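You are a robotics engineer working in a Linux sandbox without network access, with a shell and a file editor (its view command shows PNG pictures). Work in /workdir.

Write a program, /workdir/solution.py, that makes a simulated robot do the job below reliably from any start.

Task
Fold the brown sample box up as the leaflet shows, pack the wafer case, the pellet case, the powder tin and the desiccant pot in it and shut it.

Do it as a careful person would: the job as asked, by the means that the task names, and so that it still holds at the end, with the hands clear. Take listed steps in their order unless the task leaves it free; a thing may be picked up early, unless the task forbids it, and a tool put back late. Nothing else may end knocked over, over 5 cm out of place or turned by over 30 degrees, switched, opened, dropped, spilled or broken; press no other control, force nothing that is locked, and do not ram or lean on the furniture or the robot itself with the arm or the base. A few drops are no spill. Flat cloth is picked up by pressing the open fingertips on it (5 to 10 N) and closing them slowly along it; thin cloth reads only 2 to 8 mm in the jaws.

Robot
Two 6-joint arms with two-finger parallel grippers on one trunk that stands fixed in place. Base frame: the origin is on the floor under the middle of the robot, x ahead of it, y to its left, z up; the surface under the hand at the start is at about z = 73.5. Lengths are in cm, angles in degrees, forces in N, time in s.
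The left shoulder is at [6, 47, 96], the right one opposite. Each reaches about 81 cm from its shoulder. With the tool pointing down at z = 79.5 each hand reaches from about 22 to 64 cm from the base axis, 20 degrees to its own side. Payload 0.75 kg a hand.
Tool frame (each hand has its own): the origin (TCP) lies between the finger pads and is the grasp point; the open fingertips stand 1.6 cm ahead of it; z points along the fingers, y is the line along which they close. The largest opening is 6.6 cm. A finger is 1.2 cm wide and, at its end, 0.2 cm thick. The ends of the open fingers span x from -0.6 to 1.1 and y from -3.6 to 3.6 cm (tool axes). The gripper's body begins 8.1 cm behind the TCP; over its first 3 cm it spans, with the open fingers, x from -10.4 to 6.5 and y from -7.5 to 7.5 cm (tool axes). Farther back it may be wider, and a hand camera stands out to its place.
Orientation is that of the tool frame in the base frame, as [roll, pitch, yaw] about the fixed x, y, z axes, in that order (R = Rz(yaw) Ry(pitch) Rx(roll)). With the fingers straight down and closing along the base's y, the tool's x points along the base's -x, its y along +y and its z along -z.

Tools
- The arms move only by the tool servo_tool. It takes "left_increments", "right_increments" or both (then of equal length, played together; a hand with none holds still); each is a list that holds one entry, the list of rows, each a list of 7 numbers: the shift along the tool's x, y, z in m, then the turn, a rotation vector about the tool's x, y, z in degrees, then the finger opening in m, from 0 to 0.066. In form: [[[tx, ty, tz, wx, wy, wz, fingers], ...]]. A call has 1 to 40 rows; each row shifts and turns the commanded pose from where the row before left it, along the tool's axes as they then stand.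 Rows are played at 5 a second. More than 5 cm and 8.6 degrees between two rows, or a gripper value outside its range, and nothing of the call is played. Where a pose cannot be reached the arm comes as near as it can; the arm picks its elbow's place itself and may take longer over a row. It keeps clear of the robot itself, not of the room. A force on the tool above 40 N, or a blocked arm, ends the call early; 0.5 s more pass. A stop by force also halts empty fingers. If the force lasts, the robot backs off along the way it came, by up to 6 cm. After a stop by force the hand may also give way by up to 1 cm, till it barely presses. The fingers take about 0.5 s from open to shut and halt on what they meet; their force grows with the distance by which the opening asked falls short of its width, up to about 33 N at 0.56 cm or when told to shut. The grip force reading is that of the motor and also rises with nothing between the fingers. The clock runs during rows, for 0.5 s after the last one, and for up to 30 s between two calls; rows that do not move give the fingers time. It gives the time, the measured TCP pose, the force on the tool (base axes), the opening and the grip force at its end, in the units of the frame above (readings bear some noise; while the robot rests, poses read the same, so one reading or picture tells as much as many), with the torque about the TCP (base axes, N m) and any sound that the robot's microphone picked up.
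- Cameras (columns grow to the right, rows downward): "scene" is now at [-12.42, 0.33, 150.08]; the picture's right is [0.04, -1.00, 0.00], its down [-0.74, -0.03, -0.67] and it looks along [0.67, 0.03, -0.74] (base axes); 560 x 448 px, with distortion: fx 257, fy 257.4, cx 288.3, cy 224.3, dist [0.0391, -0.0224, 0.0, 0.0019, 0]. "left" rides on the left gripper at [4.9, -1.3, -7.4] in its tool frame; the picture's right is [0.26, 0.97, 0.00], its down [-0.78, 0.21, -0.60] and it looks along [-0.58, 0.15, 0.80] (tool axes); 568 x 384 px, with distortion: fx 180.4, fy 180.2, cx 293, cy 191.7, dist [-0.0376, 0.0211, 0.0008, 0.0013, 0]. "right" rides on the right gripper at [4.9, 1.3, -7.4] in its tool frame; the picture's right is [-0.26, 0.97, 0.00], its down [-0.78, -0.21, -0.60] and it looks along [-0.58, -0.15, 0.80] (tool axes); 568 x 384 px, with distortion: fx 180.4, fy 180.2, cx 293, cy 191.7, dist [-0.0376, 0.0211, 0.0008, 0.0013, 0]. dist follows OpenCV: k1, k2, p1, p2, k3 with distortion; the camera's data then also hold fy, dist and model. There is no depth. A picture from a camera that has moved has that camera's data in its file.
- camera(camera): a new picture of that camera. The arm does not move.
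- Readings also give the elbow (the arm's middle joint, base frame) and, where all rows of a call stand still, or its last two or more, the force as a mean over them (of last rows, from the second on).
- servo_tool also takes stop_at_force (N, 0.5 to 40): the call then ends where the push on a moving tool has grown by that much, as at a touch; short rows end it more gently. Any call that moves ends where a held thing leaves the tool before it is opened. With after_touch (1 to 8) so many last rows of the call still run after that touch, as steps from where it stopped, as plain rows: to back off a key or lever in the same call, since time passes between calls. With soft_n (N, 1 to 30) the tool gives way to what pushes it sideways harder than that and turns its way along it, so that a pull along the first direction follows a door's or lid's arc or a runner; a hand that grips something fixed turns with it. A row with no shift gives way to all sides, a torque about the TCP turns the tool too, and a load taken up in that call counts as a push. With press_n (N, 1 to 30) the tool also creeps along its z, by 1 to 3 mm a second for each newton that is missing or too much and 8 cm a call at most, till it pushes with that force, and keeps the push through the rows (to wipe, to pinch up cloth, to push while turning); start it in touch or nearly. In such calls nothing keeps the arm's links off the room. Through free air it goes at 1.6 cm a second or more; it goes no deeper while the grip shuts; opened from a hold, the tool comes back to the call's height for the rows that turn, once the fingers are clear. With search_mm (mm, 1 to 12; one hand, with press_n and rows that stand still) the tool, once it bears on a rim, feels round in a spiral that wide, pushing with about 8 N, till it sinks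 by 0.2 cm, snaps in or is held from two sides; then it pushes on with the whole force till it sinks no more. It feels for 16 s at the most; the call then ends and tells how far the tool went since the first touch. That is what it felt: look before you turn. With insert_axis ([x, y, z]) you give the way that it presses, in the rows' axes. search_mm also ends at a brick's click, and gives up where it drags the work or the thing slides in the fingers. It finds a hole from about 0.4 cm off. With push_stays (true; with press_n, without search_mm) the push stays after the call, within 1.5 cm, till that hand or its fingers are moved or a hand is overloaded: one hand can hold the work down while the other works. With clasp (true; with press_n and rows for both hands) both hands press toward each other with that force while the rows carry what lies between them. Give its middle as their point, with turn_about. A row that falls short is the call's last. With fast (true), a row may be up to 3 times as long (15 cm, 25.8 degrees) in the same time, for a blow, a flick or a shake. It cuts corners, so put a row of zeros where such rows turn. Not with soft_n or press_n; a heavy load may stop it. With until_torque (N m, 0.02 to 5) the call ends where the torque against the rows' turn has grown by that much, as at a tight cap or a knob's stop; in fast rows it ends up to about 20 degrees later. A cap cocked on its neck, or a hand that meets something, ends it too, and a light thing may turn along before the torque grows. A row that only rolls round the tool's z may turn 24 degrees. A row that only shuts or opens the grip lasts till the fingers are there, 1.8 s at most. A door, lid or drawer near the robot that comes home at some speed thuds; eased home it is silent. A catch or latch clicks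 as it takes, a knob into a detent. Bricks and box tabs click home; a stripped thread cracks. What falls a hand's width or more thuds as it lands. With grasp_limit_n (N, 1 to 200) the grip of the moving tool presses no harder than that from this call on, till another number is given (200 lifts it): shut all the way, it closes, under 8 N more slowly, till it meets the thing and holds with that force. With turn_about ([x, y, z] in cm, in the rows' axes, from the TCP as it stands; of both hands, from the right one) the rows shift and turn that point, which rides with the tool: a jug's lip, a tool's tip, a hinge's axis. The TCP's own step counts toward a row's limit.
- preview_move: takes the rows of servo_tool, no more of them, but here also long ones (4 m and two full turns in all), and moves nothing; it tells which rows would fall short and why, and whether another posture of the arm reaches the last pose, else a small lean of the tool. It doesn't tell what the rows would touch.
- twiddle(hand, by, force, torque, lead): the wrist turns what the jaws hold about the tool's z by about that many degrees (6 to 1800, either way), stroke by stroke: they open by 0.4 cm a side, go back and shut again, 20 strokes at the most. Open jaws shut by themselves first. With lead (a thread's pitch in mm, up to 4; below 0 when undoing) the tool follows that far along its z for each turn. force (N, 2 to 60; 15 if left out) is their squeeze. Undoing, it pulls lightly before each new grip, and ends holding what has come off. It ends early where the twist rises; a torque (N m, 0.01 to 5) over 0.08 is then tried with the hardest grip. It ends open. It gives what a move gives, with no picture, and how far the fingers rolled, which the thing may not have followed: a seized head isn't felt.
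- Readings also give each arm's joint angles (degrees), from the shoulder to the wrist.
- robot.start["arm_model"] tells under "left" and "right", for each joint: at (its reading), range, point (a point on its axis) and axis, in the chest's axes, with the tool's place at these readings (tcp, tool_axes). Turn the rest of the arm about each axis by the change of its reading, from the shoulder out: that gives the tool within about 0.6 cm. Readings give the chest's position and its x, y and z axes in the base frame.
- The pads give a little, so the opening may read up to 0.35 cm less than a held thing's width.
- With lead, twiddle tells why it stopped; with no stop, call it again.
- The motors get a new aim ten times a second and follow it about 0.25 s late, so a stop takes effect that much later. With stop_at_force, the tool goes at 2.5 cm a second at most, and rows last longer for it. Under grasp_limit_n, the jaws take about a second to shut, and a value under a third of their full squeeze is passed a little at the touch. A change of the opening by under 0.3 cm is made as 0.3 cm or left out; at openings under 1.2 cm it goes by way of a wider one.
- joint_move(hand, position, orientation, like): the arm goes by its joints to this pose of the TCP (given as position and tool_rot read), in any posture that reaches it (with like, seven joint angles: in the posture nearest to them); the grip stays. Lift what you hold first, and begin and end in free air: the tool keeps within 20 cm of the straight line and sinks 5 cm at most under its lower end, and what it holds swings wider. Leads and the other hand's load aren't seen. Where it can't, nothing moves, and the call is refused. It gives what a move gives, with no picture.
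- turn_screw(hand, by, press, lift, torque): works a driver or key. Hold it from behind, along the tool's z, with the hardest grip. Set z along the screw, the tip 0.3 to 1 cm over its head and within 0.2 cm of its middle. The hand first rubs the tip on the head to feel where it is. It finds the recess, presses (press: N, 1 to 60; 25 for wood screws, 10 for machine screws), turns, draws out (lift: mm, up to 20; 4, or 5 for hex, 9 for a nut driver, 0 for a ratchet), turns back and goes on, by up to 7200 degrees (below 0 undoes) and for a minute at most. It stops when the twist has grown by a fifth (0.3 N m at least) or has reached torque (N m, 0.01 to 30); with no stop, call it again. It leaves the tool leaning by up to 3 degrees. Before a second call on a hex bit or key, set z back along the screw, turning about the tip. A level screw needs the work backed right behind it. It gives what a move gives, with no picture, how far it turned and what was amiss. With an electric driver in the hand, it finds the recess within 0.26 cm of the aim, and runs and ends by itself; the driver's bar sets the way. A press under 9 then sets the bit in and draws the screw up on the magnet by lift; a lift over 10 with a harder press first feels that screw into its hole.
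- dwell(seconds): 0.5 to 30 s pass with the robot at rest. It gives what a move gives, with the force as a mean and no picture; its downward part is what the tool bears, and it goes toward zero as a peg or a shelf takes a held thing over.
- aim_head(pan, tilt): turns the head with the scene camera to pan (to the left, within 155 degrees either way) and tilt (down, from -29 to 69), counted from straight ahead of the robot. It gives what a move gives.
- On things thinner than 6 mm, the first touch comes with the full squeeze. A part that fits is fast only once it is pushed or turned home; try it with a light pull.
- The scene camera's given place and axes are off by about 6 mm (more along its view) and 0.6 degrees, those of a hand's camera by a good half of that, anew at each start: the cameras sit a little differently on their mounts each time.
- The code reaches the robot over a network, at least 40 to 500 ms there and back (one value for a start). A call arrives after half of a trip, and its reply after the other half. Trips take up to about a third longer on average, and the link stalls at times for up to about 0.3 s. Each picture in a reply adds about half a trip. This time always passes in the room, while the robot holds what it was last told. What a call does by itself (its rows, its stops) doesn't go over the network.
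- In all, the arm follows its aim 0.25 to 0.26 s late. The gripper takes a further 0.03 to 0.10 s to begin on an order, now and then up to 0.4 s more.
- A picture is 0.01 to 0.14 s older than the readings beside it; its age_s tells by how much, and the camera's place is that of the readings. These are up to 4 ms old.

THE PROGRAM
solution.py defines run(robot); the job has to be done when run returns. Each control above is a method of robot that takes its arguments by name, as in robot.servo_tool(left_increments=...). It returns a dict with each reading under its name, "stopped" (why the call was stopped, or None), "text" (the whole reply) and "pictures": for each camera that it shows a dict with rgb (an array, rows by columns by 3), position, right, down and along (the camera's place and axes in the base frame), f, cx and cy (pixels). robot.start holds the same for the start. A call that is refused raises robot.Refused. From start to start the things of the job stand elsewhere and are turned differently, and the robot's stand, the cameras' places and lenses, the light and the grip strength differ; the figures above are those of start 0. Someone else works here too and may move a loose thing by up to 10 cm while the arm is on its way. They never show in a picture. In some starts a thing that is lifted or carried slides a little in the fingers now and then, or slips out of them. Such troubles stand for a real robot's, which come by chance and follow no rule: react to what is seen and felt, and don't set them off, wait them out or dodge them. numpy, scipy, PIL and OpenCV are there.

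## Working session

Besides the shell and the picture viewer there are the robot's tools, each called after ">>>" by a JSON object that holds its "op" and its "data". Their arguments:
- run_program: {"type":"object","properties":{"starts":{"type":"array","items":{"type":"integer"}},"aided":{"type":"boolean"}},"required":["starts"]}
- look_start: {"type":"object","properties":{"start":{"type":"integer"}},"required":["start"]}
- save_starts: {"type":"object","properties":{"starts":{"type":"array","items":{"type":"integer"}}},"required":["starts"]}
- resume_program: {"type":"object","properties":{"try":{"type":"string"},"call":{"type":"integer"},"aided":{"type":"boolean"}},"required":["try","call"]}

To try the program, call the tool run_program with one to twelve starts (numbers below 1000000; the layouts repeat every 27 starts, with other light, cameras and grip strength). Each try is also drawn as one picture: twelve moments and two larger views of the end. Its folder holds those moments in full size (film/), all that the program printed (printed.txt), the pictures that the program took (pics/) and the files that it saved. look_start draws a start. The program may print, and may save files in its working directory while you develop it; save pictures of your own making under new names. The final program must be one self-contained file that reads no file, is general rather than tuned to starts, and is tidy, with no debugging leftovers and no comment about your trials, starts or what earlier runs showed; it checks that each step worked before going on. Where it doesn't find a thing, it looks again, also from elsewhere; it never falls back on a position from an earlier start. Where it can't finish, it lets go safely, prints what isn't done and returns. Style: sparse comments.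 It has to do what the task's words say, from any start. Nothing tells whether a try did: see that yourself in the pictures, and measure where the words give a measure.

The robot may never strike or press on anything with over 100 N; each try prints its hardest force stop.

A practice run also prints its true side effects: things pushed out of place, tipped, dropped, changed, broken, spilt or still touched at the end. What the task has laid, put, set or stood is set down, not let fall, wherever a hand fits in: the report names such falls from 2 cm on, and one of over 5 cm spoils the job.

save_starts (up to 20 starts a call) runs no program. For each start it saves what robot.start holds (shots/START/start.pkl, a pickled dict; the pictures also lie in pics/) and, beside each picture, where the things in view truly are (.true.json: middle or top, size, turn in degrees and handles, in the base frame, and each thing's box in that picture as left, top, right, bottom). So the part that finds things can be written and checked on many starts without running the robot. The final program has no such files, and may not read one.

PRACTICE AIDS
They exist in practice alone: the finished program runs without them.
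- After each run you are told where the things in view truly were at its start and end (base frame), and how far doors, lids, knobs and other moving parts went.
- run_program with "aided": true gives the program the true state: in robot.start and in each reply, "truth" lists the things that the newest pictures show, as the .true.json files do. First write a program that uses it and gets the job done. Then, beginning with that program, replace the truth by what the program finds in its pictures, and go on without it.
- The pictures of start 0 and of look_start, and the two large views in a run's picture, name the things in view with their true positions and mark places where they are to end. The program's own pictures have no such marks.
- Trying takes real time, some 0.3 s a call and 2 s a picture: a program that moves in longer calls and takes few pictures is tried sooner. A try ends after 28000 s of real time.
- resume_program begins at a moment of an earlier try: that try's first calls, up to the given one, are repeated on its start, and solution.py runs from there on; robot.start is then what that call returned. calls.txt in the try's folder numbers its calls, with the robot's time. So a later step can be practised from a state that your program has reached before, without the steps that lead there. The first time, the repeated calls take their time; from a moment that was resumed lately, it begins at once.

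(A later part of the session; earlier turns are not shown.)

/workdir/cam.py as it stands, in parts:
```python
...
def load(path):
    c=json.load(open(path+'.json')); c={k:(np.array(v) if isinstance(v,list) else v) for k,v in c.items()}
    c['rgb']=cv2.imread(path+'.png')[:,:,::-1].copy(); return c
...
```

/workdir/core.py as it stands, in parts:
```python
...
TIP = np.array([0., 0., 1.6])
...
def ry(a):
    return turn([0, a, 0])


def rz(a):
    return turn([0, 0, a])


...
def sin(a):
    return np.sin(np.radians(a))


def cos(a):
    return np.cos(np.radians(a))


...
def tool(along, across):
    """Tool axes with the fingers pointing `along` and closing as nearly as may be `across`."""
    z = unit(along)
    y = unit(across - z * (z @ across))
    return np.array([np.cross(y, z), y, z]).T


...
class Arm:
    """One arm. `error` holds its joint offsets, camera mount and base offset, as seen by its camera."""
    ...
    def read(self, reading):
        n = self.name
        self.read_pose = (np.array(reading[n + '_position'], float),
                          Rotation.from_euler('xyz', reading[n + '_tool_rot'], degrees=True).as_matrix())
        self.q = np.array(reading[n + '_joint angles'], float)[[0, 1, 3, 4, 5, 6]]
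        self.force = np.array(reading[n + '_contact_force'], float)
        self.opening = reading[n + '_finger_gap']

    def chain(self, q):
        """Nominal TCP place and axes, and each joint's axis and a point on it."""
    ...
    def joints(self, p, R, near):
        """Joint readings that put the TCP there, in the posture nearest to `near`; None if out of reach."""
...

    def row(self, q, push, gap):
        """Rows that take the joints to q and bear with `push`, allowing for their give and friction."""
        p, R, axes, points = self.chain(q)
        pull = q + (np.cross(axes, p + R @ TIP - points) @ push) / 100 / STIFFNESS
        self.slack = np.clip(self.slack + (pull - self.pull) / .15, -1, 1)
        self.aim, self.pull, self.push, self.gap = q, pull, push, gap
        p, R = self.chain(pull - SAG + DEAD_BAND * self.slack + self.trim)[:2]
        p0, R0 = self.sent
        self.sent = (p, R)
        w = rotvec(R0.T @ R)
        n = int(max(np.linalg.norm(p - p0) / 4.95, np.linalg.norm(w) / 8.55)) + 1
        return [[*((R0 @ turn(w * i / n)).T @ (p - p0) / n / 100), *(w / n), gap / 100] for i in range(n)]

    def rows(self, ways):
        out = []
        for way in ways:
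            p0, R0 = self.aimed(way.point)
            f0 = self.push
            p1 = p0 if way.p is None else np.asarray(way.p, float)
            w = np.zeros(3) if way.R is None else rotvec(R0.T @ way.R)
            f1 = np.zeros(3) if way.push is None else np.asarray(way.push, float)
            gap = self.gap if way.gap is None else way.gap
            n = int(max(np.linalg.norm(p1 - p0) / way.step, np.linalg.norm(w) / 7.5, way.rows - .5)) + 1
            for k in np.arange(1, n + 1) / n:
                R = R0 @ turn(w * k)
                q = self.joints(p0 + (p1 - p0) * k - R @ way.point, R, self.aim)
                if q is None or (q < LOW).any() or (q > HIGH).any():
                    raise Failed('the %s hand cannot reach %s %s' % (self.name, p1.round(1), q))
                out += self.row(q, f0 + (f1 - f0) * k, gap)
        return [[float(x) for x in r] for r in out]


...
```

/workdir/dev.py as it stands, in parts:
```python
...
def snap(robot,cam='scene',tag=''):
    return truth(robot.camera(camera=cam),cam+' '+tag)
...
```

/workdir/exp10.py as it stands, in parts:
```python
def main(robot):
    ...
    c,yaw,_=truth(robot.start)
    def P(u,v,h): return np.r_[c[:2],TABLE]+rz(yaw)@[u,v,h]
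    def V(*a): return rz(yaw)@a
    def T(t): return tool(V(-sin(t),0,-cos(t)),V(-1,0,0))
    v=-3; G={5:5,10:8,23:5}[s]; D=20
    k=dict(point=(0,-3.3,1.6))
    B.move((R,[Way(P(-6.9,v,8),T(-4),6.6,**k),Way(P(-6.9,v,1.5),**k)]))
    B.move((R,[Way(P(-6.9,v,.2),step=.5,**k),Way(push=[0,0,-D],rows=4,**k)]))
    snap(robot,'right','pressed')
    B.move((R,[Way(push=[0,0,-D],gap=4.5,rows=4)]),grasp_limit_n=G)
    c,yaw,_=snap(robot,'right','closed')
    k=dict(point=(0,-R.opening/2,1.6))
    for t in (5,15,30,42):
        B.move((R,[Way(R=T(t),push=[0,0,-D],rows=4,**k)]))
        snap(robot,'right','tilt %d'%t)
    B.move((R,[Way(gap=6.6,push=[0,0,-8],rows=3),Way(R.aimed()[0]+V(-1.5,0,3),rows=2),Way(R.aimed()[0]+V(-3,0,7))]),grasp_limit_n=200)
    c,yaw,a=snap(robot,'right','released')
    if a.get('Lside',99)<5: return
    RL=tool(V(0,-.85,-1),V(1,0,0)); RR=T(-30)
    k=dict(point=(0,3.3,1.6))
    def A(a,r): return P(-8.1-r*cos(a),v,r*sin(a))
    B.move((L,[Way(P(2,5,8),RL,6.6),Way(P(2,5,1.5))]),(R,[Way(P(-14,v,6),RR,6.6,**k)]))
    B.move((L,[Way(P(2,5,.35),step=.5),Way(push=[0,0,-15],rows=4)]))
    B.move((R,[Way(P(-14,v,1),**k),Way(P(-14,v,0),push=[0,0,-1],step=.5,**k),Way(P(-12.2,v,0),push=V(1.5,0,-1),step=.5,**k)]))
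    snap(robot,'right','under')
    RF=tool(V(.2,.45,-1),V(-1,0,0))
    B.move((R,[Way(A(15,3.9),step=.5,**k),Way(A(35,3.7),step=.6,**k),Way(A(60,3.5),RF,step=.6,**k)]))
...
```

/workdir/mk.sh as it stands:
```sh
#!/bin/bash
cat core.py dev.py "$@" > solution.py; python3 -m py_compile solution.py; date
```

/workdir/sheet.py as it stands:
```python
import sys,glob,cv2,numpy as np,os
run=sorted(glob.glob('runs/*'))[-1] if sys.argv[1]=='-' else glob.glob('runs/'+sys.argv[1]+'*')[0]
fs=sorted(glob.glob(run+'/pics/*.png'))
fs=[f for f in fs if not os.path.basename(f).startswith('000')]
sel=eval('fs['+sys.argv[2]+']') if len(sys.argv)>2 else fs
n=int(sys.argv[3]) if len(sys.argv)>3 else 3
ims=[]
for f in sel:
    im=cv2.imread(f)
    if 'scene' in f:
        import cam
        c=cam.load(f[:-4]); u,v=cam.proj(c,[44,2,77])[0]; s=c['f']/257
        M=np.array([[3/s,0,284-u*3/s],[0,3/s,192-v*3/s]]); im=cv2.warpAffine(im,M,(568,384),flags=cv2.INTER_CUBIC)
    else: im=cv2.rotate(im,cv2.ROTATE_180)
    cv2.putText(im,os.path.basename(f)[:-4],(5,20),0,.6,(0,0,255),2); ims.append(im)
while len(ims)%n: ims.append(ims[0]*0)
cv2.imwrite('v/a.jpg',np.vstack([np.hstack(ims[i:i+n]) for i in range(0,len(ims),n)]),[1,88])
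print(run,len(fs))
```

```bash
cd /workdir && cat runs/017_start5/log.txt runs/017_start10/log.txt | cut -c1-170; python3 - <<'E'
import pickle
s=pickle.load(open('/workdir/shots/5/start.pkl','rb'))
for j in s['arm_model']['right']['joints'] if isinstance(s['arm_model']['right'],dict) else s['arm_model']['right']: print(j)
E
python3 sheet.py 017_start10 : 3
```

```text
   TRUTH  [46.3, 3.4, 73.6] 3.0 0 (10)
3.6 r aim [36.28 -0.13  1.27] err [0.1  0.18 0.19] rot [-0.1 -0.   0.4] push [0. 0. 0.] F [0. 1. 2.] gap 6.6 0.1 
5.6 r aim [36.28 -0.13 -0.03] err [-0.11 -0.06 -0.19] rot [-0.4  0.3 -0.2] push [  0.   0. -20.] F [ 6. 11. 24.] gap 6.48 0.1 
   TRUTH right pressed [46.3, 3.4, 73.6] 3.0 0 (10)
11.9 r aim [36.28 -0.13 -0.03] err [-0.79 -0.09 -0.3 ] rot [-1.   1.   0.1] push [  0.   0. -20.] F [ 2.  7. 26.] gap 5.14 4.8 
   TRUTH right closed [46.0, 3.4, 73.6] 2.0 0 (10)
13.4 r aim [36.28 -0.08  0.37] err [-0.61 -0.12 -0.32] rot [-2.4 -1.5  1.4] push [  0.   0. -20.] F [-10.  -9.  23.] gap 4.96 5.3 
   TRUTH right tilt 5 [46.0, 3.4, 73.6] 2.0 0 Lside=7 (10)
14.9 r aim [36.36 -0.08  0.81] err [-0.59 -0.15 -0.43] rot [-4.2 -3.5  2.6] push [  0.   0. -20.] F [-14. -10.  25.] gap 4.92 4.3 
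   TRUTH right tilt 15 [46.0, 3.4, 73.6] 3.0 0 Lside=16 (10)
FAILED the right hand cannot reach [38.8  0.  73.6] [ 50.84  70.31  29.19  17.6   90.78 -41.3 ]
   TRUTH  [48.3, -6.6, 73.6] 1.0 0 (10)
3.5 r aim [38.16 -9.78  1.27] err [-0.09 -0.05  0.09] rot [-0.5  0.2  0.4] push [0. 0. 0.] F [2. 2. 3.] gap 6.6 0.0 
5.7 r aim [38.16 -9.78 -0.03] err [-0.15 -0.05  0.02] rot [-0.   0.6  0.2] push [  0.   0. -20.] F [ 5.  4. 27.] gap 6.51 0.1 
   TRUTH right pressed [48.3, -6.6, 73.6] 1.0 0 (10)
13.2 r aim [38.16 -9.78 -0.03] err [-0.7  -0.08 -0.03] rot [-0.4  1.1  0.2] push [  0.   0. -20.] F [-3. -0. 29.] gap 5.35 6.6 
   TRUTH right closed [47.9, -6.7, 73.6] 1.0 0 (10)
15.4 r aim [38.17 -9.78  0.39] err [-0.52 -0.05 -0.12] rot [-1.5 -0.5  0.2] push [  0.   0. -20.] F [-10.  -8.  25.] gap 5.08 6.8 
   TRUTH right tilt 5 [47.9, -6.7, 73.6] 1.0 0 Lside=8 (10)
17.6 r aim [38.25 -9.78  0.85] err [-0.46 -0.07 -0.18] rot [-3.  -2.   1.4] push [  0.   0. -20.] F [-14.  -7.  27.] gap 5.04 6.9 
   TRUTH right tilt 15 [48.0, -6.6, 73.6] 2.0 0 Lside=17 (10)
19.9 r aim [38.51 -9.77  1.49] err [-0.26  0.02 -0.26] rot [-4.6 -4.4  4.1] push [  0.   0. -20.] F [-18.  -9.  30.] gap 4.95 6.6 
   TRUTH right tilt 30 [48.2, -6.5, 73.6] 2.0 0 Lside=31 (10)
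FAILED the right hand cannot reach [40.8 -9.7 73.7] [ 38.75  70.06  34.65  23.76 105.41 -51.65]
runs/017_start10 5Traceback (most recent call last):
  File "<stdin>", line 3, in <module>
KeyError: 'joints'
```

View /workdir/v/a.jpg

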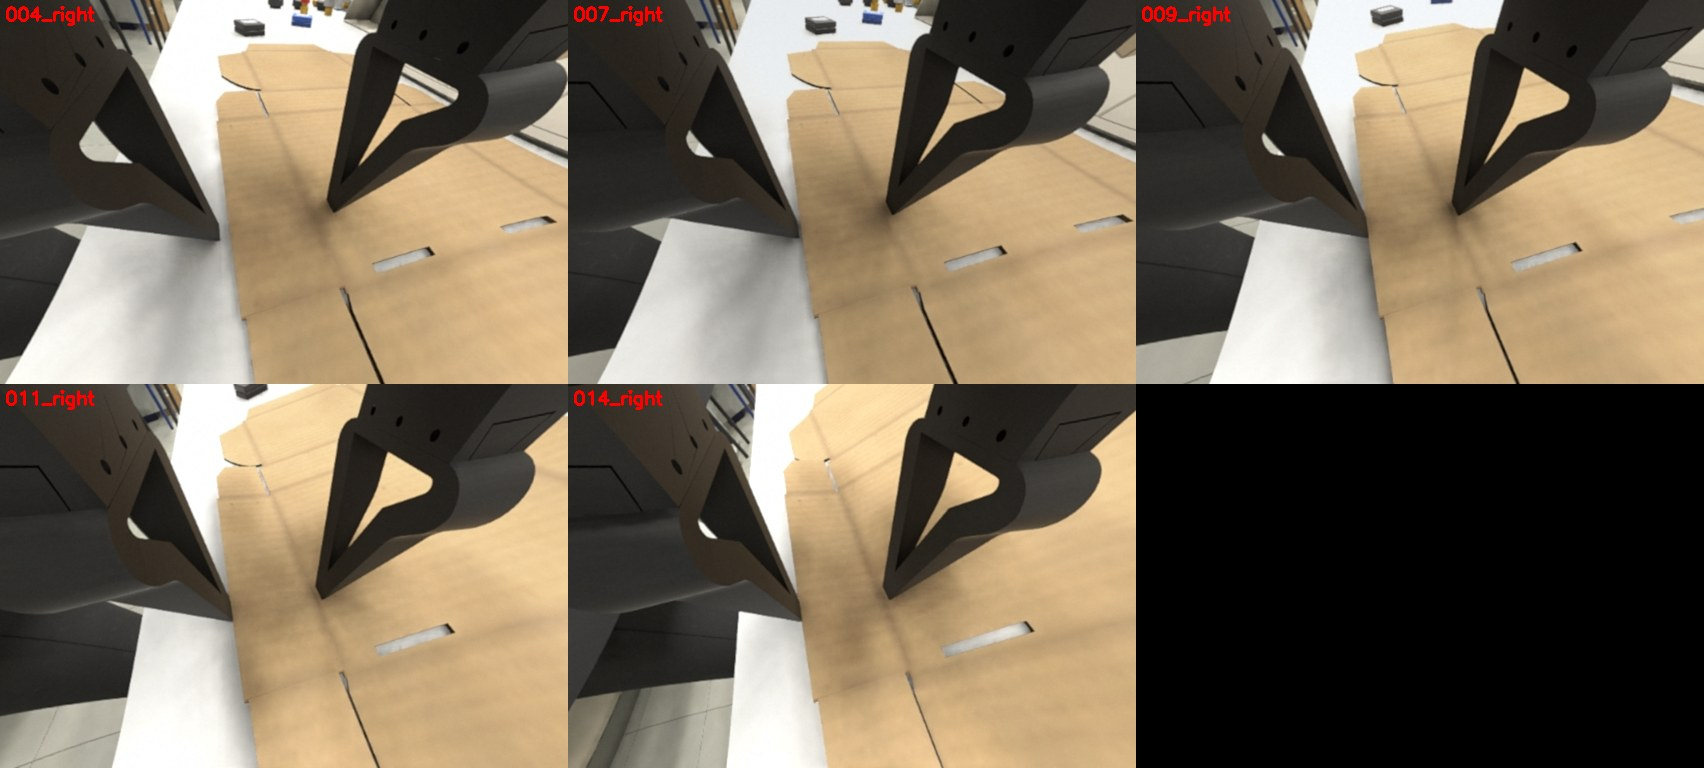

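```bash
cd /workdir && python3 - <<'E'
import pickle
s=pickle.load(open('/workdir/shots/5/start.pkl','rb'))
print(s['arm_model']['right'])
import re
t=open('core.py').read()
t=t.replace("def row(self, q, push, gap):","def row(self, q, push, gap, point):").replace("p + R @ TIP - points","p + R @ point - points").replace("f0 + (f1 - f0) * k, gap)","f0 + (f1 - f0) * k, gap, way.point)")
open('core.py','w').write(t)
t=open('exp10.py').read()
t=t.replace("def T(t): return tool(V(-sin(t),0,-cos(t)),V(-1,0,0))","def T(t,l={5:25,10:12}[s]): return rz(yaw)@ry(t)@tool([0,sin(l),-cos(l)],np.array([-1.,0,0]))")
t=t.replace("for t in (5,15,30,42):","for t in (15,40):")
t=t.replace("gap=4.5,rows=4)]","gap=4.5,rows=4,**k)]").replace("RR=T(-30)","RR=T(-30,0)")
t=t.replace("    snap(robot,'right','pressed')\n","")
open('exp10.py','w').write(t)
E
./mk.sh exp10.py; sed -i "s/if a.get('Lside',99)<5: return/if 0<a.get('Lside',99)<5: return/" exp10.py; ./mk.sh exp10.py; for s in 5 10; do python3 mock.py $s; done; rm -f /tmp/m/log.*
```

```text
{'at': [55.24, 31.75, 0.0, 60.65, 0.05, 88.61, 54.96], 'range': [[-175.0, 175.0], [-104.0, 70.0], [0.0, 0.0], [2.0, 178.0], [-175.0, 175.0], [-105.0, 126.0], [-175.0, 175.0]], 'point': [[6.0, -47.0, -4.81], [6.0, -47.0, 0.0], [6.0, -47.0, 0.0], [17.89, -29.87, 22.38], [29.28, -13.45, 21.54], [34.97, -5.24, 21.12], [34.86, -5.39, 10.65]], 'axis': [[0.0, 0.0, 1.0], [-0.8216, 0.5701, 0.0], [0.0, 0.0, 0.0], [-0.8216, 0.5701, 0.0], [0.5696, 0.8209, -0.0419], [-0.8216, 0.5701, 0.0009], [-0.0108, -0.0139, -0.9998]], 'slides': [False, False, False, False, False, False, False], 'tcp': [34.77, -5.52, 1.15], 'tool_axes': [[-0.9999, -0.0042, 0.01], [-0.0043, 0.9999, -0.0139], [-0.01, -0.0139, -0.9999]]}
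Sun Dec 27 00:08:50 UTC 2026
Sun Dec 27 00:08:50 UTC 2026
!!!! LIMIT call 7 right [39.3 -4.7 71.6] [ 40.  70.   0.  44.  32.  83. -52.]
!!!! LIMIT call 9 right [35.4 -0.2 85.4] [ 40.  68.   0.  44.  38.  83. -53.]
END 75.50000000000003 38
END 77.30000000000003 38
```

>>> {"op": "run_program", "data": {"starts": [5,10], "aided": true}}

```text
start 5: the program ran to its end; ended at 16 s after 9 calls; force stops 1, the hardest at 47 N; side effects: none; picture: runs/018_start5/film.png
truly, at the start (base frame, cm): brown sample box middle [46.3, 3.4, 73.6], turned 3.0 degrees; wafer case middle [40.8, 45.2, 74.4], turned -163.0 degrees; brown sample box inside top [46.3, 3.6, 73.8], turned 3.0 degrees; pellet case middle [55.6, 37.8, 74.4], turned 36.0 degrees; powder tin middle [46.0, -20.0, 74.5], turned -151.0 degrees; desiccant pot middle [34.8, -15.5, 74.5], turned 0.0 degrees; brown sample box left front ear middle [36.3, -7.3, 73.6], turned to -0.0 degrees (shut 90.0, open 0.0); brown sample box left side middle [35.8, 2.9, 73.6], turned to -0.0 degrees (shut 90.0, open 0.0); brown sample box front wall middle [46.8, -6.7, 73.6], turned to -0.0 degrees (shut 90.0, open 0.0); brown sample box wall top middle [46.9, -9.4, 73.6], turned to -0.0 degrees (shut 90.0, open 0.0); brown sample box inner wall middle [47.0, -12.1, 73.6], turned to 0.0 degrees (shut 90.0, open 0.0); brown sample box left back ear middle [35.4, 12.9, 73.6], turned to 0.0 degrees (shut 90.0, open 0.0); brown sample box back wall middle [45.9, 13.5, 73.6], turned to -0.0 degrees (shut 90.0, open 0.0); brown sample box right front ear middle [57.3, -6.4, 73.6], turned to -0.0 degrees (shut 90.0, open 0.0); brown sample box left lid wing middle [35.9, 22.9, 73.6], turned to 0.0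 degrees (shut 90.0, open 0.0); brown sample box right side middle [56.9, 3.9, 73.6], turned to -0.0 degrees (shut 90.0, open 0.0)
truly, at the end (base frame, cm): brown sample box middle [46.0, 3.3, 73.6], turned 3.0 degrees; wafer case middle [40.8, 45.2, 74.4], turned -163.0 degrees; brown sample box inside top [46.0, 3.4, 73.8], turned 3.0 degrees; pellet case middle [55.6, 37.8, 74.4], turned 36.0 degrees; powder tin middle [46.0, -20.0, 74.5], turned -151.0 degrees; desiccant pot middle [34.8, -15.5, 74.5], turned 0.0 degrees; brown sample box left side middle [35.4, 2.8, 73.7], turned to 0.5 degrees (shut 90.0, open 0.0); brown sample box left front ear middle [35.9, -7.5, 73.7], turned to 0.0 degrees (shut 90.0, open 0.0); brown sample box front wall middle [46.5, -6.8, 73.7], turned to 0.1 degrees (shut 90.0, open 0.0); brown sample box wall top middle [46.6, -9.5, 73.7], turned to -0.0 degrees (shut 90.0, open 0.0); brown sample box left back ear middle [35.0, 12.8, 73.7], turned to 0.0 degrees (shut 90.0, open 0.0); brown sample box inner wall middle [46.7, -12.2, 73.7], turned to -0.0 degrees (shut 90.0, open 0.0); brown sample box back wall middle [45.5, 13.3, 73.7], turned to 0.0 degrees (shut 90.0, open 0.0); brown sample box right side middle [56.5, 3.8, 73.7], turned to 0.1 degrees (shut 90.0, open 0.0); brown sample box right front ear middle [57.0, -6.4, 73.7], turned to 0.0 degrees (shut 90.0, open 0.0); brown sample box right back ear middle [56.0, 13.8, 73.7], turned to 0.3 degrees (shut 90.0, open 0.0)
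truly, parts that move: brown sample box left front ear turns from 90 (shut) to 0 (open) degrees: -0 at the start, -0 to -0 on the way, 0 at the end; brown sample box left side turns from 90 (shut) to 0 (open) degrees: -0 at the start, -0 to 0.5 on the way, 0.5 at the end; brown sample box front wall turns from 90 (shut) to 0 (open) degrees: -0 at the start, -0 to 0.1 on the way, 0.1 at the end; brown sample box wall top turns from 90 (shut) to 0 (open) degrees: -0 at the start, -0 to -0 on the way, -0 at the end; brown sample box inner wall turns from 90 (shut) to 0 (open) degrees: 0 at the start, 0 to 0 on the way, -0 at the end; brown sample box left back ear turns from 90 (shut) to 0 (open) degrees: 0 at the start, 0 to 0 on the way, 0 at the end; brown sample box back wall turns from 90 (shut) to 0 (open) degrees: -0 at the start, -0 to 0.1 on the way, 0 at the end; brown sample box right front ear turns from 90 (shut) to 0 (open) degrees: -0 at the start, -0 to -0 on the way, 0 at the end
FAILED a move was stopped: stopped in row 1 (right hand): the force on the tool passed its limit at 47 N (the readings are from after the stop); the commanded pose is now the measured one

start 10: the program ran to its end; ended at 18 s after 9 calls; force stops 1, the hardest at 49 N; side effects: none; picture: runs/018_start10/film.png
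truly, at the start (base frame, cm): brown sample box middle [48.3, -6.6, 73.6], turned 1.0 degrees; wafer case middle [42.9, 32.0, 74.4], turned -160.0 degrees; brown sample box inside top [48.3, -6.5, 73.8], turned 1.0 degrees; pellet case middle [57.0, 41.1, 74.4], turned -23.0 degrees; powder tin middle [52.6, -29.8, 74.5], turned -125.0 degrees; desiccant pot middle [44.6, -43.2, 74.5], turned -157.0 degrees; brown sample box left side middle [37.7, -6.9, 73.6], turned to -0.0 degrees (shut 90.0, open 0.0); brown sample box left front ear middle [38.0, -17.1, 73.6], turned to -0.0 degrees (shut 90.0, open 0.0); brown sample box left lid wing middle [38.3, 13.1, 73.6], turned to 0.0 degrees (shut 90.0, open 0.0); brown sample box left back ear middle [37.5, 3.1, 73.6], turned to 0.0 degrees (shut 90.0, open 0.0); brown sample box front wall middle [48.5, -16.7, 73.6], turned to -0.0 degrees (shut 90.0, open 0.0); brown sample box lid middle [47.8, 13.0, 73.6], turned to 0.0 degrees (shut 90.0, open 0.0); brown sample box wall top middle [48.6, -19.5, 73.6], turned to -0.0 degrees (shut 90.0, open 0.0); brown sample box back wall middle [48.1, 3.4, 73.6], turned to -0.0 degrees (shut 90.0, open 0.0); brown sample box inner wall middle [48.7, -22.2, 73.6], turned to 0.0 degrees (shut 90.0, open 0.0); brown sample box lid flap middle [47.6, 22.1, 73.6], turned to 0.0 degrees (shut 90.0, open 0.0)
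truly, at the end (base frame, cm): brown sample box middle [48.1, -6.5, 73.6], turned 1.0 degrees; wafer case middle [42.9, 32.0, 74.4], turned -160.0 degrees; brown sample box inside top [48.1, -6.3, 73.8], turned 1.0 degrees; pellet case middle [57.0, 41.1, 74.4], turned -23.0 degrees; powder tin middle [52.6, -29.8, 74.5], turned -125.0 degrees; desiccant pot middle [44.6, -43.2, 74.5], turned -157.0 degrees; brown sample box left side middle [37.6, -6.7, 74.0], turned to 7.5 degrees (shut 90.0, open 0.0); brown sample box left front ear middle [37.8, -16.9, 74.0], turned to 0.0 degrees (shut 90.0, open 0.0); brown sample box front wall middle [48.3, -16.6, 73.7], turned to 0.2 degrees (shut 90.0, open 0.0); brown sample box left back ear middle [37.4, 3.3, 74.0], turned to 0.0 degrees (shut 90.0, open 0.0); brown sample box wall top middle [48.4, -19.3, 73.7], turned to -0.0 degrees (shut 90.0, open 0.0); brown sample box inner wall middle [48.4, -22.0, 73.7], turned to -0.0 degrees (shut 90.0, open 0.0); brown sample box back wall middle [48.0, 3.6, 73.7], turned to 0.0 degrees (shut 90.0, open 0.0); brown sample box right side middle [58.7, -6.3, 73.6], turned to -0.0 degrees (shut 90.0, open 0.0); brown sample box right front ear middle [58.9, -16.6, 73.6], turned to -0.0 degrees (shut 90.0, open 0.0); brown sample box left lid wing middle [38.3, 13.2, 73.7], turned to 0.2 degrees (shut 90.0, open 0.0)
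truly, parts that move: brown sample box left side turns from 90 (shut) to 0 (open) degrees: -0 at the start, -0 to 17.1 on the way, 7.5 at the end; brown sample box left front ear turns from 90 (shut) to 0 (open) degrees: -0 at the start, -0 to -0 on the way, 0 at the end; brown sample box left lid wing turns from 90 (shut) to 0 (open) degrees: 0 at the start, 0 to 0.2 on the way, 0.2 at the end; brown sample box left back ear turns from 90 (shut) to 0 (open) degrees: 0 at the start, 0 to 0 on the way, 0 at the end; brown sample box front wall turns from 90 (shut) to 0 (open) degrees: -0 at the start, -0 to 0.2 on the way, 0.2 at the end; brown sample box lid turns from 90 (shut) to 0 (open) degrees: 0 at the start, 0 to 0 on the way, 0 at the end; brown sample box wall top turns from 90 (shut) to 0 (open) degrees: -0 at the start, -0 to -0 on the way, -0 at the end; brown sample box back wall turns from 90 (shut) to 0 (open) degrees: -0 at the start, -0 to 0.1 on the way, 0 at the end
FAILED a move was stopped: stopped in row 1 (right hand): the force on the tool passed its limit at 49 N (the readings are from after the stop); the commanded pose is now the measured one
```

```bash
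cd /workdir && cat runs/018_start5/log.txt runs/018_start10/log.txt | grep -v 'push \[0. 0. 0.\]' | cut -c1-150
```

```text
   TRUTH  [46.3, 3.4, 73.6] 3.0 0 (10)
5.6 r aim [36.28 -0.13 -0.03] err [ 0.01 -0.19  0.13] rot [-0.8  1.6 -2.7] push [  0.   0. -20.] F [ 4.  8. 21.] gap 6.4 0.1 
11.8 r aim [36.28 -0.13 -0.03] err [-0.24 -0.15  0.12] rot [-0.9  1.7 -1.9] push [  0.   0. -20.] F [ 2.  6. 25.] gap 5.92 4.6 
   TRUTH right closed [46.0, 3.4, 73.6] 2.0 0 (10)
13.8 r aim [36.37 -0.07  0.94] err [ 0.19 -0.73 -0.36] rot [-3.1 -4.4  5.1] push [  0.   0. -20.] F [-3.  1. 23.] gap 4.66 0.2 
   TRUTH right tilt 15 [45.8, 3.2, 73.6] 3.0 0 Lside=0 (10)
15.3 r aim [36.96 -0.05  2.08] err [ 0.14 -0.69 -0.9 ] rot [ -6.  -10.2   7.1] push [  0.   0. -20.] F [-11.   0.  32.] gap 4.36 0.0 
   TRUTH right tilt 40 [45.8, 3.2, 73.6] 3.0 0 Lside=0 (10)
FAILED a move was stopped: stopped in row 1 (right hand): the force on the tool passed its limit at 47 N (the readings are from after the stop); the c
   TRUTH  [48.3, -6.6, 73.6] 1.0 0 (10)
6.0 r aim [38.16 -9.78 -0.03] err [-0.15 -0.07  0.26] rot [-0.1  1.  -1.9] push [  0.   0. -20.] F [ 6.  6. 23.] gap 6.45 0.1 
12.5 r aim [38.16 -9.78 -0.03] err [-0.63 -0.04  0.14] rot [-0.5  1.4 -1.3] push [  0.   0. -20.] F [ 2.  5. 29.] gap 5.46 6.7 
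   TRUTH right closed [47.8, -6.6, 73.6] 1.0 0 (10)
14.6 r aim [38.25 -9.78  0.87] err [-0.57 -0.12  0.  ] rot [-3.3 -2.   2. ] push [  0.   0. -20.] F [-10.  -3.  27.] gap 5.28 6.7 
   TRUTH right tilt 15 [47.8, -6.6, 73.6] 1.0 0 Lside=17 (10)
16.7 r aim [38.79 -9.77  1.92] err [-0.32 -0.06 -0.5 ] rot [-5.5 -6.3  6. ] push [  0.   0. -20.] F [-14.  -1.  32.] gap 4.33 0.0 
   TRUTH right tilt 40 [47.8, -6.6, 73.6] 1.0 0 Lside=8 (10)
FAILED a move was stopped: stopped in row 1 (right hand): the force on the tool passed its limit at 49 N (the readings are from after the stop); the c
```

```bash
cd /workdir && cat > stiff.py <<'E'
import pickle,glob,numpy as np,sys
from core import *
np.set_printoptions(precision=2,suppress=True,linewidth=200)
def load(f):
    out=[]
    with open(f,'rb') as h:
        while True:
            try: out.append(pickle.load(h))
            except EOFError: return out
D=[];T=[];Q=[]
for f in sorted(glob.glob('runs/*/log.pkl')):
    for arms,o in load(f):
        if o['stopped']: continue
        for a in arms:
            if not a['moved']: continue
            A=Arm(a['name'],o); qc=A.joints(*a['sent'],A.q)
            if qc is None: continue
            p,R,ax,pt=A.chain(A.q)
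            tau=(np.cross(ax,p-pt)@A.force)/100+ax@np.array(o[a['name']+'_wrist_torque'])
            D.append(A.q-qc);T.append(tau);Q.append(A.q)
D=np.array(D);T=np.array(T);Q=np.array(Q)
print(len(D))
for j in range(6):
    X=np.c_[D[:,j],np.ones(len(D))]; k=np.linalg.lstsq(X,T[:,j],rcond=None)[0]
    print(j,k,'res',np.std(X@k-T[:,j]).round(3),'range',D[:,j].min().round(1),D[:,j].max().round(1))
    i=np.argsort(D[:,j]); i=np.r_[i[:6],i[-6:]]; print(D[i,j],'\n',T[i,j])
E
python3 stiff.py
```

```text
Traceback (most recent call last):
  File "/workdir/stiff.py", line 12, in <module>
    for arms,o in load(f):
        ^^^^^^
ValueError: too many values to unpack (expected 2)
```

```bash
cd /workdir && sed -i "s#runs/\*/log.pkl#runs/01[3-9]*/log.pkl#" stiff.py && python3 stiff.py
```

```text
204
0 [ 1.33 -0.06] res 0.506 range -4.8 3.5
[-4.84 -4.83 -4.83 -4.83 -4.74 -4.74  2.44  2.45  2.78  2.93  3.14  3.52] 
 [-6.58 -6.28 -6.18 -6.43 -6.06 -6.67  3.01  3.44  2.81  3.54  5.54  4.92]
1 [ 3.69 -2.82] res 2.304 range -3.9 2.7
[-3.92 -3.47 -3.33 -2.98 -2.78 -2.76  2.17  2.2   2.26  2.29  2.44  2.72] 
 [-16.55 -22.1  -21.4  -14.13 -11.62 -13.18   1.98   2.52   4.5    2.22   4.3    5.2 ]
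2 [4.17 0.32] res 1.737 range -2.7 1.2
[-2.69 -2.44 -2.37 -2.31 -2.31 -2.21  0.9   0.9   0.93  1.03  1.04  1.18] 
 [-11.62 -10.91 -14.6  -10.04  -9.59 -14.24   3.03   2.77   2.9    3.02   4.26   4.39]
3 [0.85 0.35] res 0.64 range -2.7 3.7
[-2.68 -2.56 -2.5  -2.43 -2.42 -2.42  2.83  3.09  3.12  3.14  3.58  3.67] 
 [-2.67 -2.14 -2.81 -0.   -2.63 -2.62  3.56  3.6   4.25  3.94  4.82  4.44]
4 [ 1.86 -0.84] res 1.161 range -0.7 2.3
[-0.66 -0.57 -0.51 -0.45 -0.43 -0.41  1.68  1.69  1.73  1.97  2.2   2.28] 
 [-2.44 -2.85 -2.01 -2.82 -1.74 -1.01  2.47  1.66  3.83  3.3   3.51  5.32]
5 [ 0.15 -0.04] res 0.127 range -1.9 5.2
[-1.9  -1.67 -1.65 -1.41 -1.31 -1.3   3.84  3.94  4.42  4.74  4.85  5.16] 
 [-0.35 -0.38 -0.31 -0.02 -0.03 -0.3   0.74  0.71  0.9   0.98  0.98  1.  ]
```

```bash
cd /workdir && cat > plot.py <<'E'
import cv2,numpy as np
def scatter(x,y,c=None,title='',w=460,h=380):
    im=np.full((h,w,3),255,np.uint8); x=np.asarray(x,float); y=np.asarray(y,float)
    x0,x1,y0,y1=x.min(),x.max()+1e-9,y.min(),y.max()+1e-9
    X=lambda a:int(40+(a-x0)/(x1-x0)*(w-50)); Y=lambda a:int(h-25-(a-y0)/(y1-y0)*(h-45))
    def ticks(a,b):
        s=10**np.floor(np.log10((b-a)/3)); s*=[m for m in(1,2,5,10) if (b-a)/s/m<9][0]
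        return np.arange(np.ceil(a/s),np.floor(b/s)+1)*s
    for t in ticks(x0,x1): cv2.line(im,(X(t),15),(X(t),h-25),(220,)*3); cv2.putText(im,'%g'%round(t,4),(X(t)-10,h-8),0,.4,(0,0,0))
    for t in ticks(y0,y1): cv2.line(im,(40,Y(t)),(w-5,Y(t)),(220,)*3); cv2.putText(im,'%g'%round(t,4),(2,Y(t)+4),0,.4,(0,0,0))
    C=[(200,0,0),(0,0,220),(0,150,0),(0,150,200),(150,0,150),(90,90,90)]
    for i in range(len(x)): cv2.circle(im,(X(x[i]),Y(y[i])),2,C[int(c[i])%6] if c is not None else C[0],-1)
    cv2.putText(im,title,(45,12),0,.45,(0,0,0)); return im
def grid(ims,n,f='v/a.png'):
    ims=list(ims)
    while len(ims)%n: ims.append(ims[0]*0)
    cv2.imwrite(f,np.vstack([np.hstack(ims[i:i+n]) for i in range(0,len(ims),n)]))
E
cat >> stiff.py <<'E'
from plot import *
grid([scatter(D[:,j],T[:,j],Lo,'joint %d: q-cmd vs torque'%j) for j in range(6)],3)
E
sed -i 's/D=\[\];/D=[];Lo=[];/; s/D.append(A.q-qc);/D.append(A.q-qc);Lo.append(np.linalg.norm(a["push"])>8);/' stiff.py; python3 stiff.py >/dev/null
```

```text
(no output)
```

View /workdir/v/a.png

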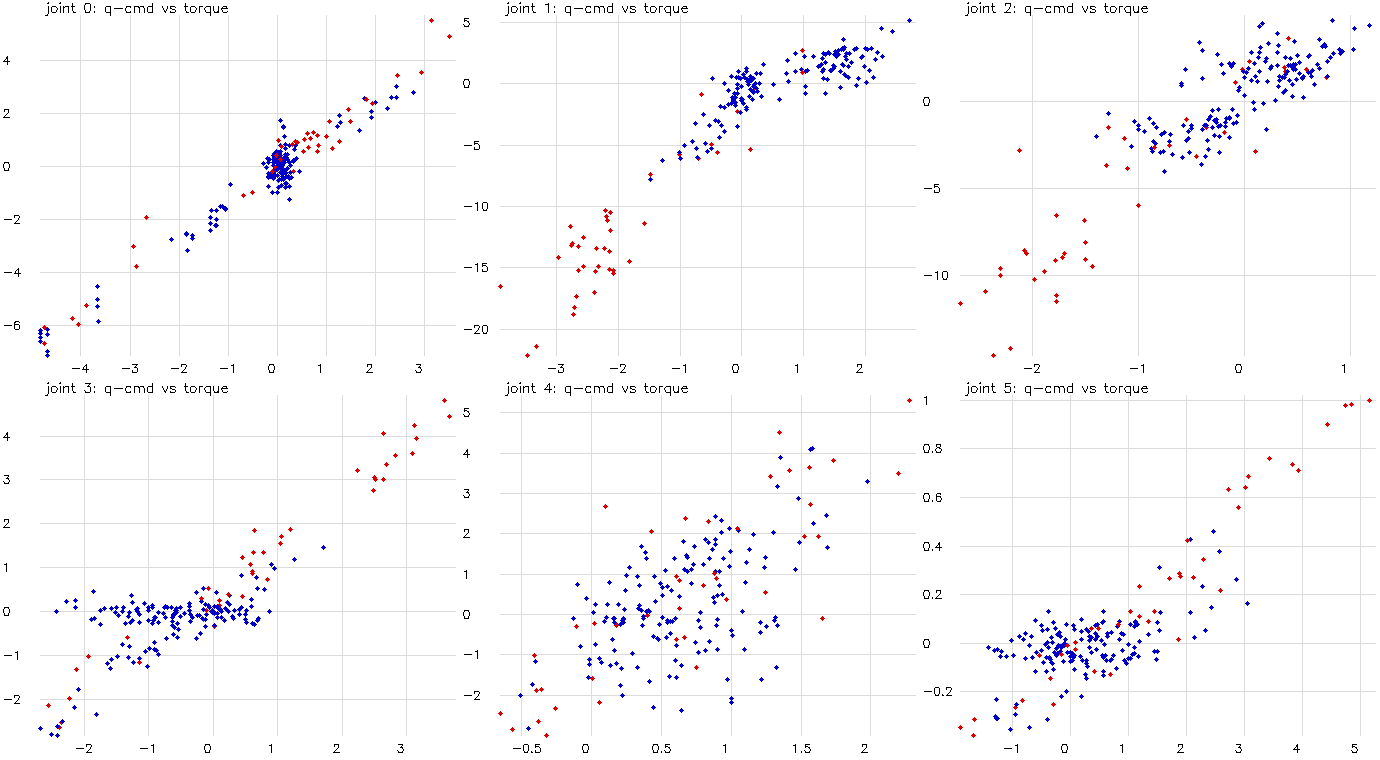

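```bash
cd /workdir && sed -i 's/Lo.append(np.linalg.norm(a\["push"\])>8)/Lo.append(int(f[5:8])-13)/' stiff.py; python3 stiff.py >/dev/null; cat exp5.py | head -40; cat runs/013_start5/log.txt | cut -c1-140 | head -30
```

```text
def run(robot):
    L, R = Arm(robot, 'left'), Arm(robot, 'right')
    b=[t for t in robot.start['truth'] if t['name']=='brown sample box'][0]['centre']
    L.go([32,45,100],DOWN); R.go([32,-45,100],DOWN); show(robot)
    for A,s in ((L,1),(R,-1)):
        P=[([40,22,84],20,0,0),([45,12,80],0,0,-30),([38,6,86],25,-10,-20),([36,4,79],-15,-20,-40),([42,2,79],-10,-30,-90),([36,0,82],10,-30,-120),
           ([48,14,84],0,20,-100),([50,8,80],-25,-25,-60),([36,10,80],-25,10,30),([34,16,88],10,10,20),([44,18,78],0,0,-70),([40,22,84],20,0,0)]
        for p,a,c,y in P:
            Q=ry(a)@rx(s*c)@rz(s*y)@DOWN
            A.go([p[0],s*p[1],p[2]+1],Q)
            robot.camera(camera=A.name)
        A.go([32,45*s,100],DOWN)
   TRUTH  [46.3, 3.4, 73.6] 3.0 0 (10)
3.6 l aim [45.09  7.34  1.5 ] err [-0.18  0.27 -0.29] rot [ 0.7  0.6 -0.5] push [0. 0. 0.] F [-5.  4.  3.] gap 6.6 0.1 
3.6 r aim [ 47.35 -16.57   8.  ] err [ 0.1  -0.   -0.14] rot [0.  0.5 0.3] push [0. 0. 0.] F [-6. -4.  2.] gap 6.6 0.2 
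5.6 l aim [45.09  7.34  0.35] err [ 0.21 -0.05  0.21] rot [ 1.2 -0.5 -0. ] push [  0.   0. -14.] F [ 2. -5. 26.] gap 6.5 0.1 
   TRUTH scene  [46.4, 3.3, 73.6] 3.0 0 (10)
tilt 3 N 8 D 9
8.1 r aim [ 47.23 -12.58   0.17] err [-0.26 -0.05 -0.41] rot [-0.9  0.3  0.4] push [ 0.  0. -9.] F [-1. -1. 10.] gap 6.6 0.0 
9.5 r aim [ 47.16 -11.18  -0.18] err [ 0.12 -1.22 -0.09] rot [-2.   0.7  1.6] push [ 0.  0. -9.] F [-14. -15.  18.] gap 6.38 0.0 
10.7 r aim [ 47.16 -11.18  -0.18] err [0.1  0.1  0.15] rot [ 2.5  2.1 -2.8] push [-0.  8. -9.] F [ 9. -8. 10.] gap 6.6 0.1 
   TRUTH right pushed [46.5, 3.5, 73.6] 3.0 0 walltop=1 (10)
12.0 r aim [ 47.16 -11.18  -0.18] err [0.08 0.25 0.17] rot [ 2.9  2.1 -2.4] push [-0.  8. -4.] F [  0. -15.  -1.] gap 6.6 0.1 
13.2 r aim [ 47.16 -11.18  -0.18] err [0.28 0.42 0.46] rot [ 3.4  2.  -2.6] push [-0.  8.  0.] F [  2. -15.  -1.] gap 6.6 0.2 
14.2 r aim [ 47.16 -11.18   0.02] err [0.25 0.44 0.31] rot [ 3.4  2.1 -2.4] push [-0.  8.  0.] F [ -1. -17.  -2.] gap 6.6 0.1 
15.2 r aim [ 47.16 -11.18   0.22] err [0.25 0.44 0.11] rot [ 3.4  2.1 -2.4] push [-0.  8.  0.] F [  4. -12.  -4.] gap 6.6 0.2 
16.4 r aim [ 47.16 -11.18   0.62] err [ 0.2   0.45 -0.28] rot [ 3.4  2.2 -2.4] push [-0.  8.  0.] F [11. -6. -6.] gap 6.6 0.0 
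   TRUTH right lifted [46.6, 3.8, 73.6] 4.0 0 walltop=0 frontwall=2 (10)
17.5 r aim [ 47.27 -13.38   4.17] err [-0.12 -0.02 -0.3 ] rot [-0.3  0.7 -0.1] push [0. 0. 0.] F [10.  6. -4.] gap 6.6 0.0 
   TRUTH scene  [46.6, 3.8, 73.6] 4.0 0 innerwall=1 walltop=1 (10)
tilt 20 N 8 D 9
20.2 r aim [ 47.72 -12.26   1.13] err [-0.4  -0.2  -0.45] rot [-1.8 -0.1  1.8] push [ 0.  0. -9.] F [ 1.  3. 11.] gap 6.4 0.0 
21.6 r aim [ 47.63 -10.86   0.78] err [-0.14 -1.41 -0.18] rot [-2.8  0.8 -0.2] push [ 0.  0. -9.] F [-16. -14.  22.] gap 6.6 0.0 
22.8 r aim [ 47.63 -10.86   0.78] err [-0.2   0.07  0.11] rot [ 0.6  1.6 -1.2] push [-1.  8. -9.] F [ -4. -17.  10.] gap 6.6 0.4 
   TRUTH right pushed [46.6, 3.8, 73.6] 4.0 0 innerwall=1 walltop=1 (10)
24.1 r aim [ 47.63 -10.86   0.78] err [0.08 0.18 0.23] rot [ 1.6  1.4 -1.6] push [-1.  8. -4.] F [  2. -13.   1.] gap 6.6 0.3 
25.3 r aim [ 47.63 -10.86   0.78] err [0.47 0.27 0.56] rot [ 2.7  1.7 -2.7] push [-1.  8.  0.] F [ -1. -16.  -1.] gap 6.6 0.1 
26.3 r aim [ 47.63 -10.86   0.98] err [0.52 0.33 0.42] rot [ 2.8  1.6 -2.6] push [-1.  8.  0.] F [  1. -15.  -2.] gap 6.6 0.3 
27.3 r aim [ 47.63 -10.86   1.18] err [0.47 0.35 0.23] rot [ 2.8  1.7 -2.4] push [-1.  8.  0.] F [11. -8. -4.] gap 6.6 0.0 
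28.5 r aim [ 47.63 -10.86   1.58] err [0.45 0.39 0.2 ] rot [ 2.9  1.7 -2.2] push [-1.  8.  0.] F [  6. -12.  -5.] gap 6.6 0.3 
   TRUTH right lifted [46.8, 4.1, 73.6] 5.0 0 innerwall=2 walltop=3 frontwall=3 (10)
29.6 r aim [ 47.78 -13.06   5.13] err [-0.36  0.06 -0.37] rot [-0.3  0.7  0.1] push [0. 0. 0.] F [ 9.  4. -5.] gap 6.6 0.0 
```

View /workdir/v/a.png

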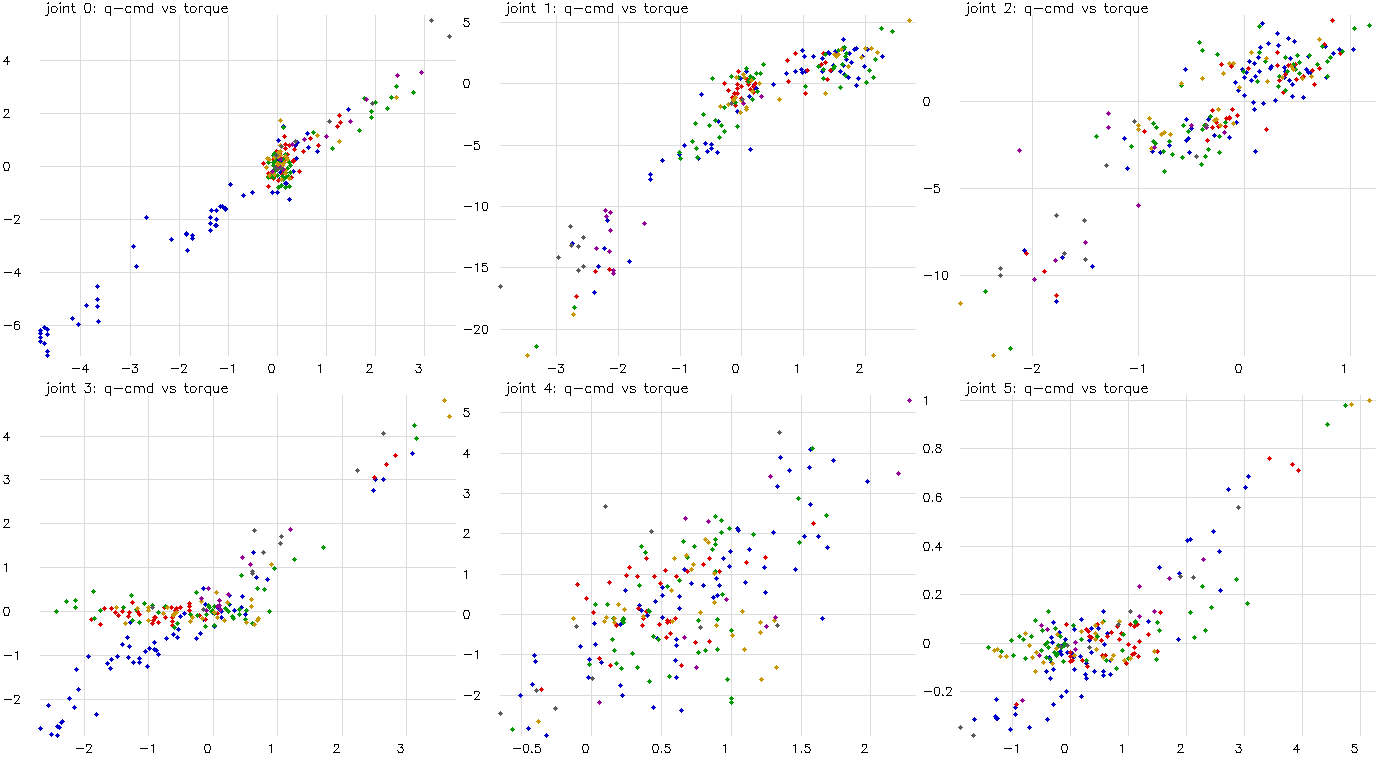

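```bash
cd /workdir && cat > stiff.py <<'E'
import pickle,glob,numpy as np,sys
from core import *
from plot import *
np.set_printoptions(precision=2,suppress=True,linewidth=200)
def load(f):
    out=[]
    with open(f,'rb') as h:
        while True:
            try: out.append(pickle.load(h))
            except EOFError: return out
D=[];T=[];Q=[];G=[];S=[];Lo=[]
for f in sorted(glob.glob(sys.argv[1]+'/log.pkl')):
    for arms,o in load(f):
        if o['stopped']: continue
        for a in arms:
            if not a['moved']: continue
            A=Arm(a['name'],o); qc=A.joints(*a['sent'],A.q)
            if qc is None: continue
            p,R,ax,pt=A.chain(A.q)
            tau=(np.cross(ax,p-pt)@A.force)/100+ax@np.array(o[a['name']+'_wrist_torque'])
            g=lambda x:-np.cross(ax,x-pt)[:,2]/100
            G.append([g(pt[2]),g(pt[3]),g(p),g(p+R[:,0]*10)-g(p)])
            D.append(A.q-qc);T.append(tau);Q.append(A.q);S.append(a['slack']);Lo.append(np.linalg.norm(a['push'])>3)
D,T,Q,G,S,Lo=map(np.array,(D,T,Q,G,S,Lo))
print(len(D)); ims=[]
for j in range(6):
    gi={0:[],1:[0,1,2],2:[1,2],3:[2,3],4:[2,3],5:[3]}[j]
    X=np.c_[T[:,j],S[:,j],G[:,gi,j],np.ones(len(D))]; k=np.linalg.lstsq(X,D[:,j],rcond=None)[0]
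    print(j,'K',(1/k[0]).round(2),k[1:],'res',np.std(X@k-D[:,j]).round(3))
    ims.append(scatter(X@k,D[:,j],Lo,'joint %d'%j))
grid(ims,3)
E
python3 stiff.py 'runs/01[3-9]*'
```

```text
204
0 K 1.44 [-0.07  0.02] res 0.367
1 K 5.9 [-0.6  -5.47  2.25  2.15 -0.21] res 0.334
2 K 6.25 [-0.14 -6.75  0.82  1.19] res 0.325
3 K 1.03 [-0.1   8.9  -6.53 -0.  ] res 0.536
4 K 4.45 [-0.21  2.37 -3.82  0.32] res 0.336
5 K 0.22 [-0.14 -7.48  0.34] res 0.667
```

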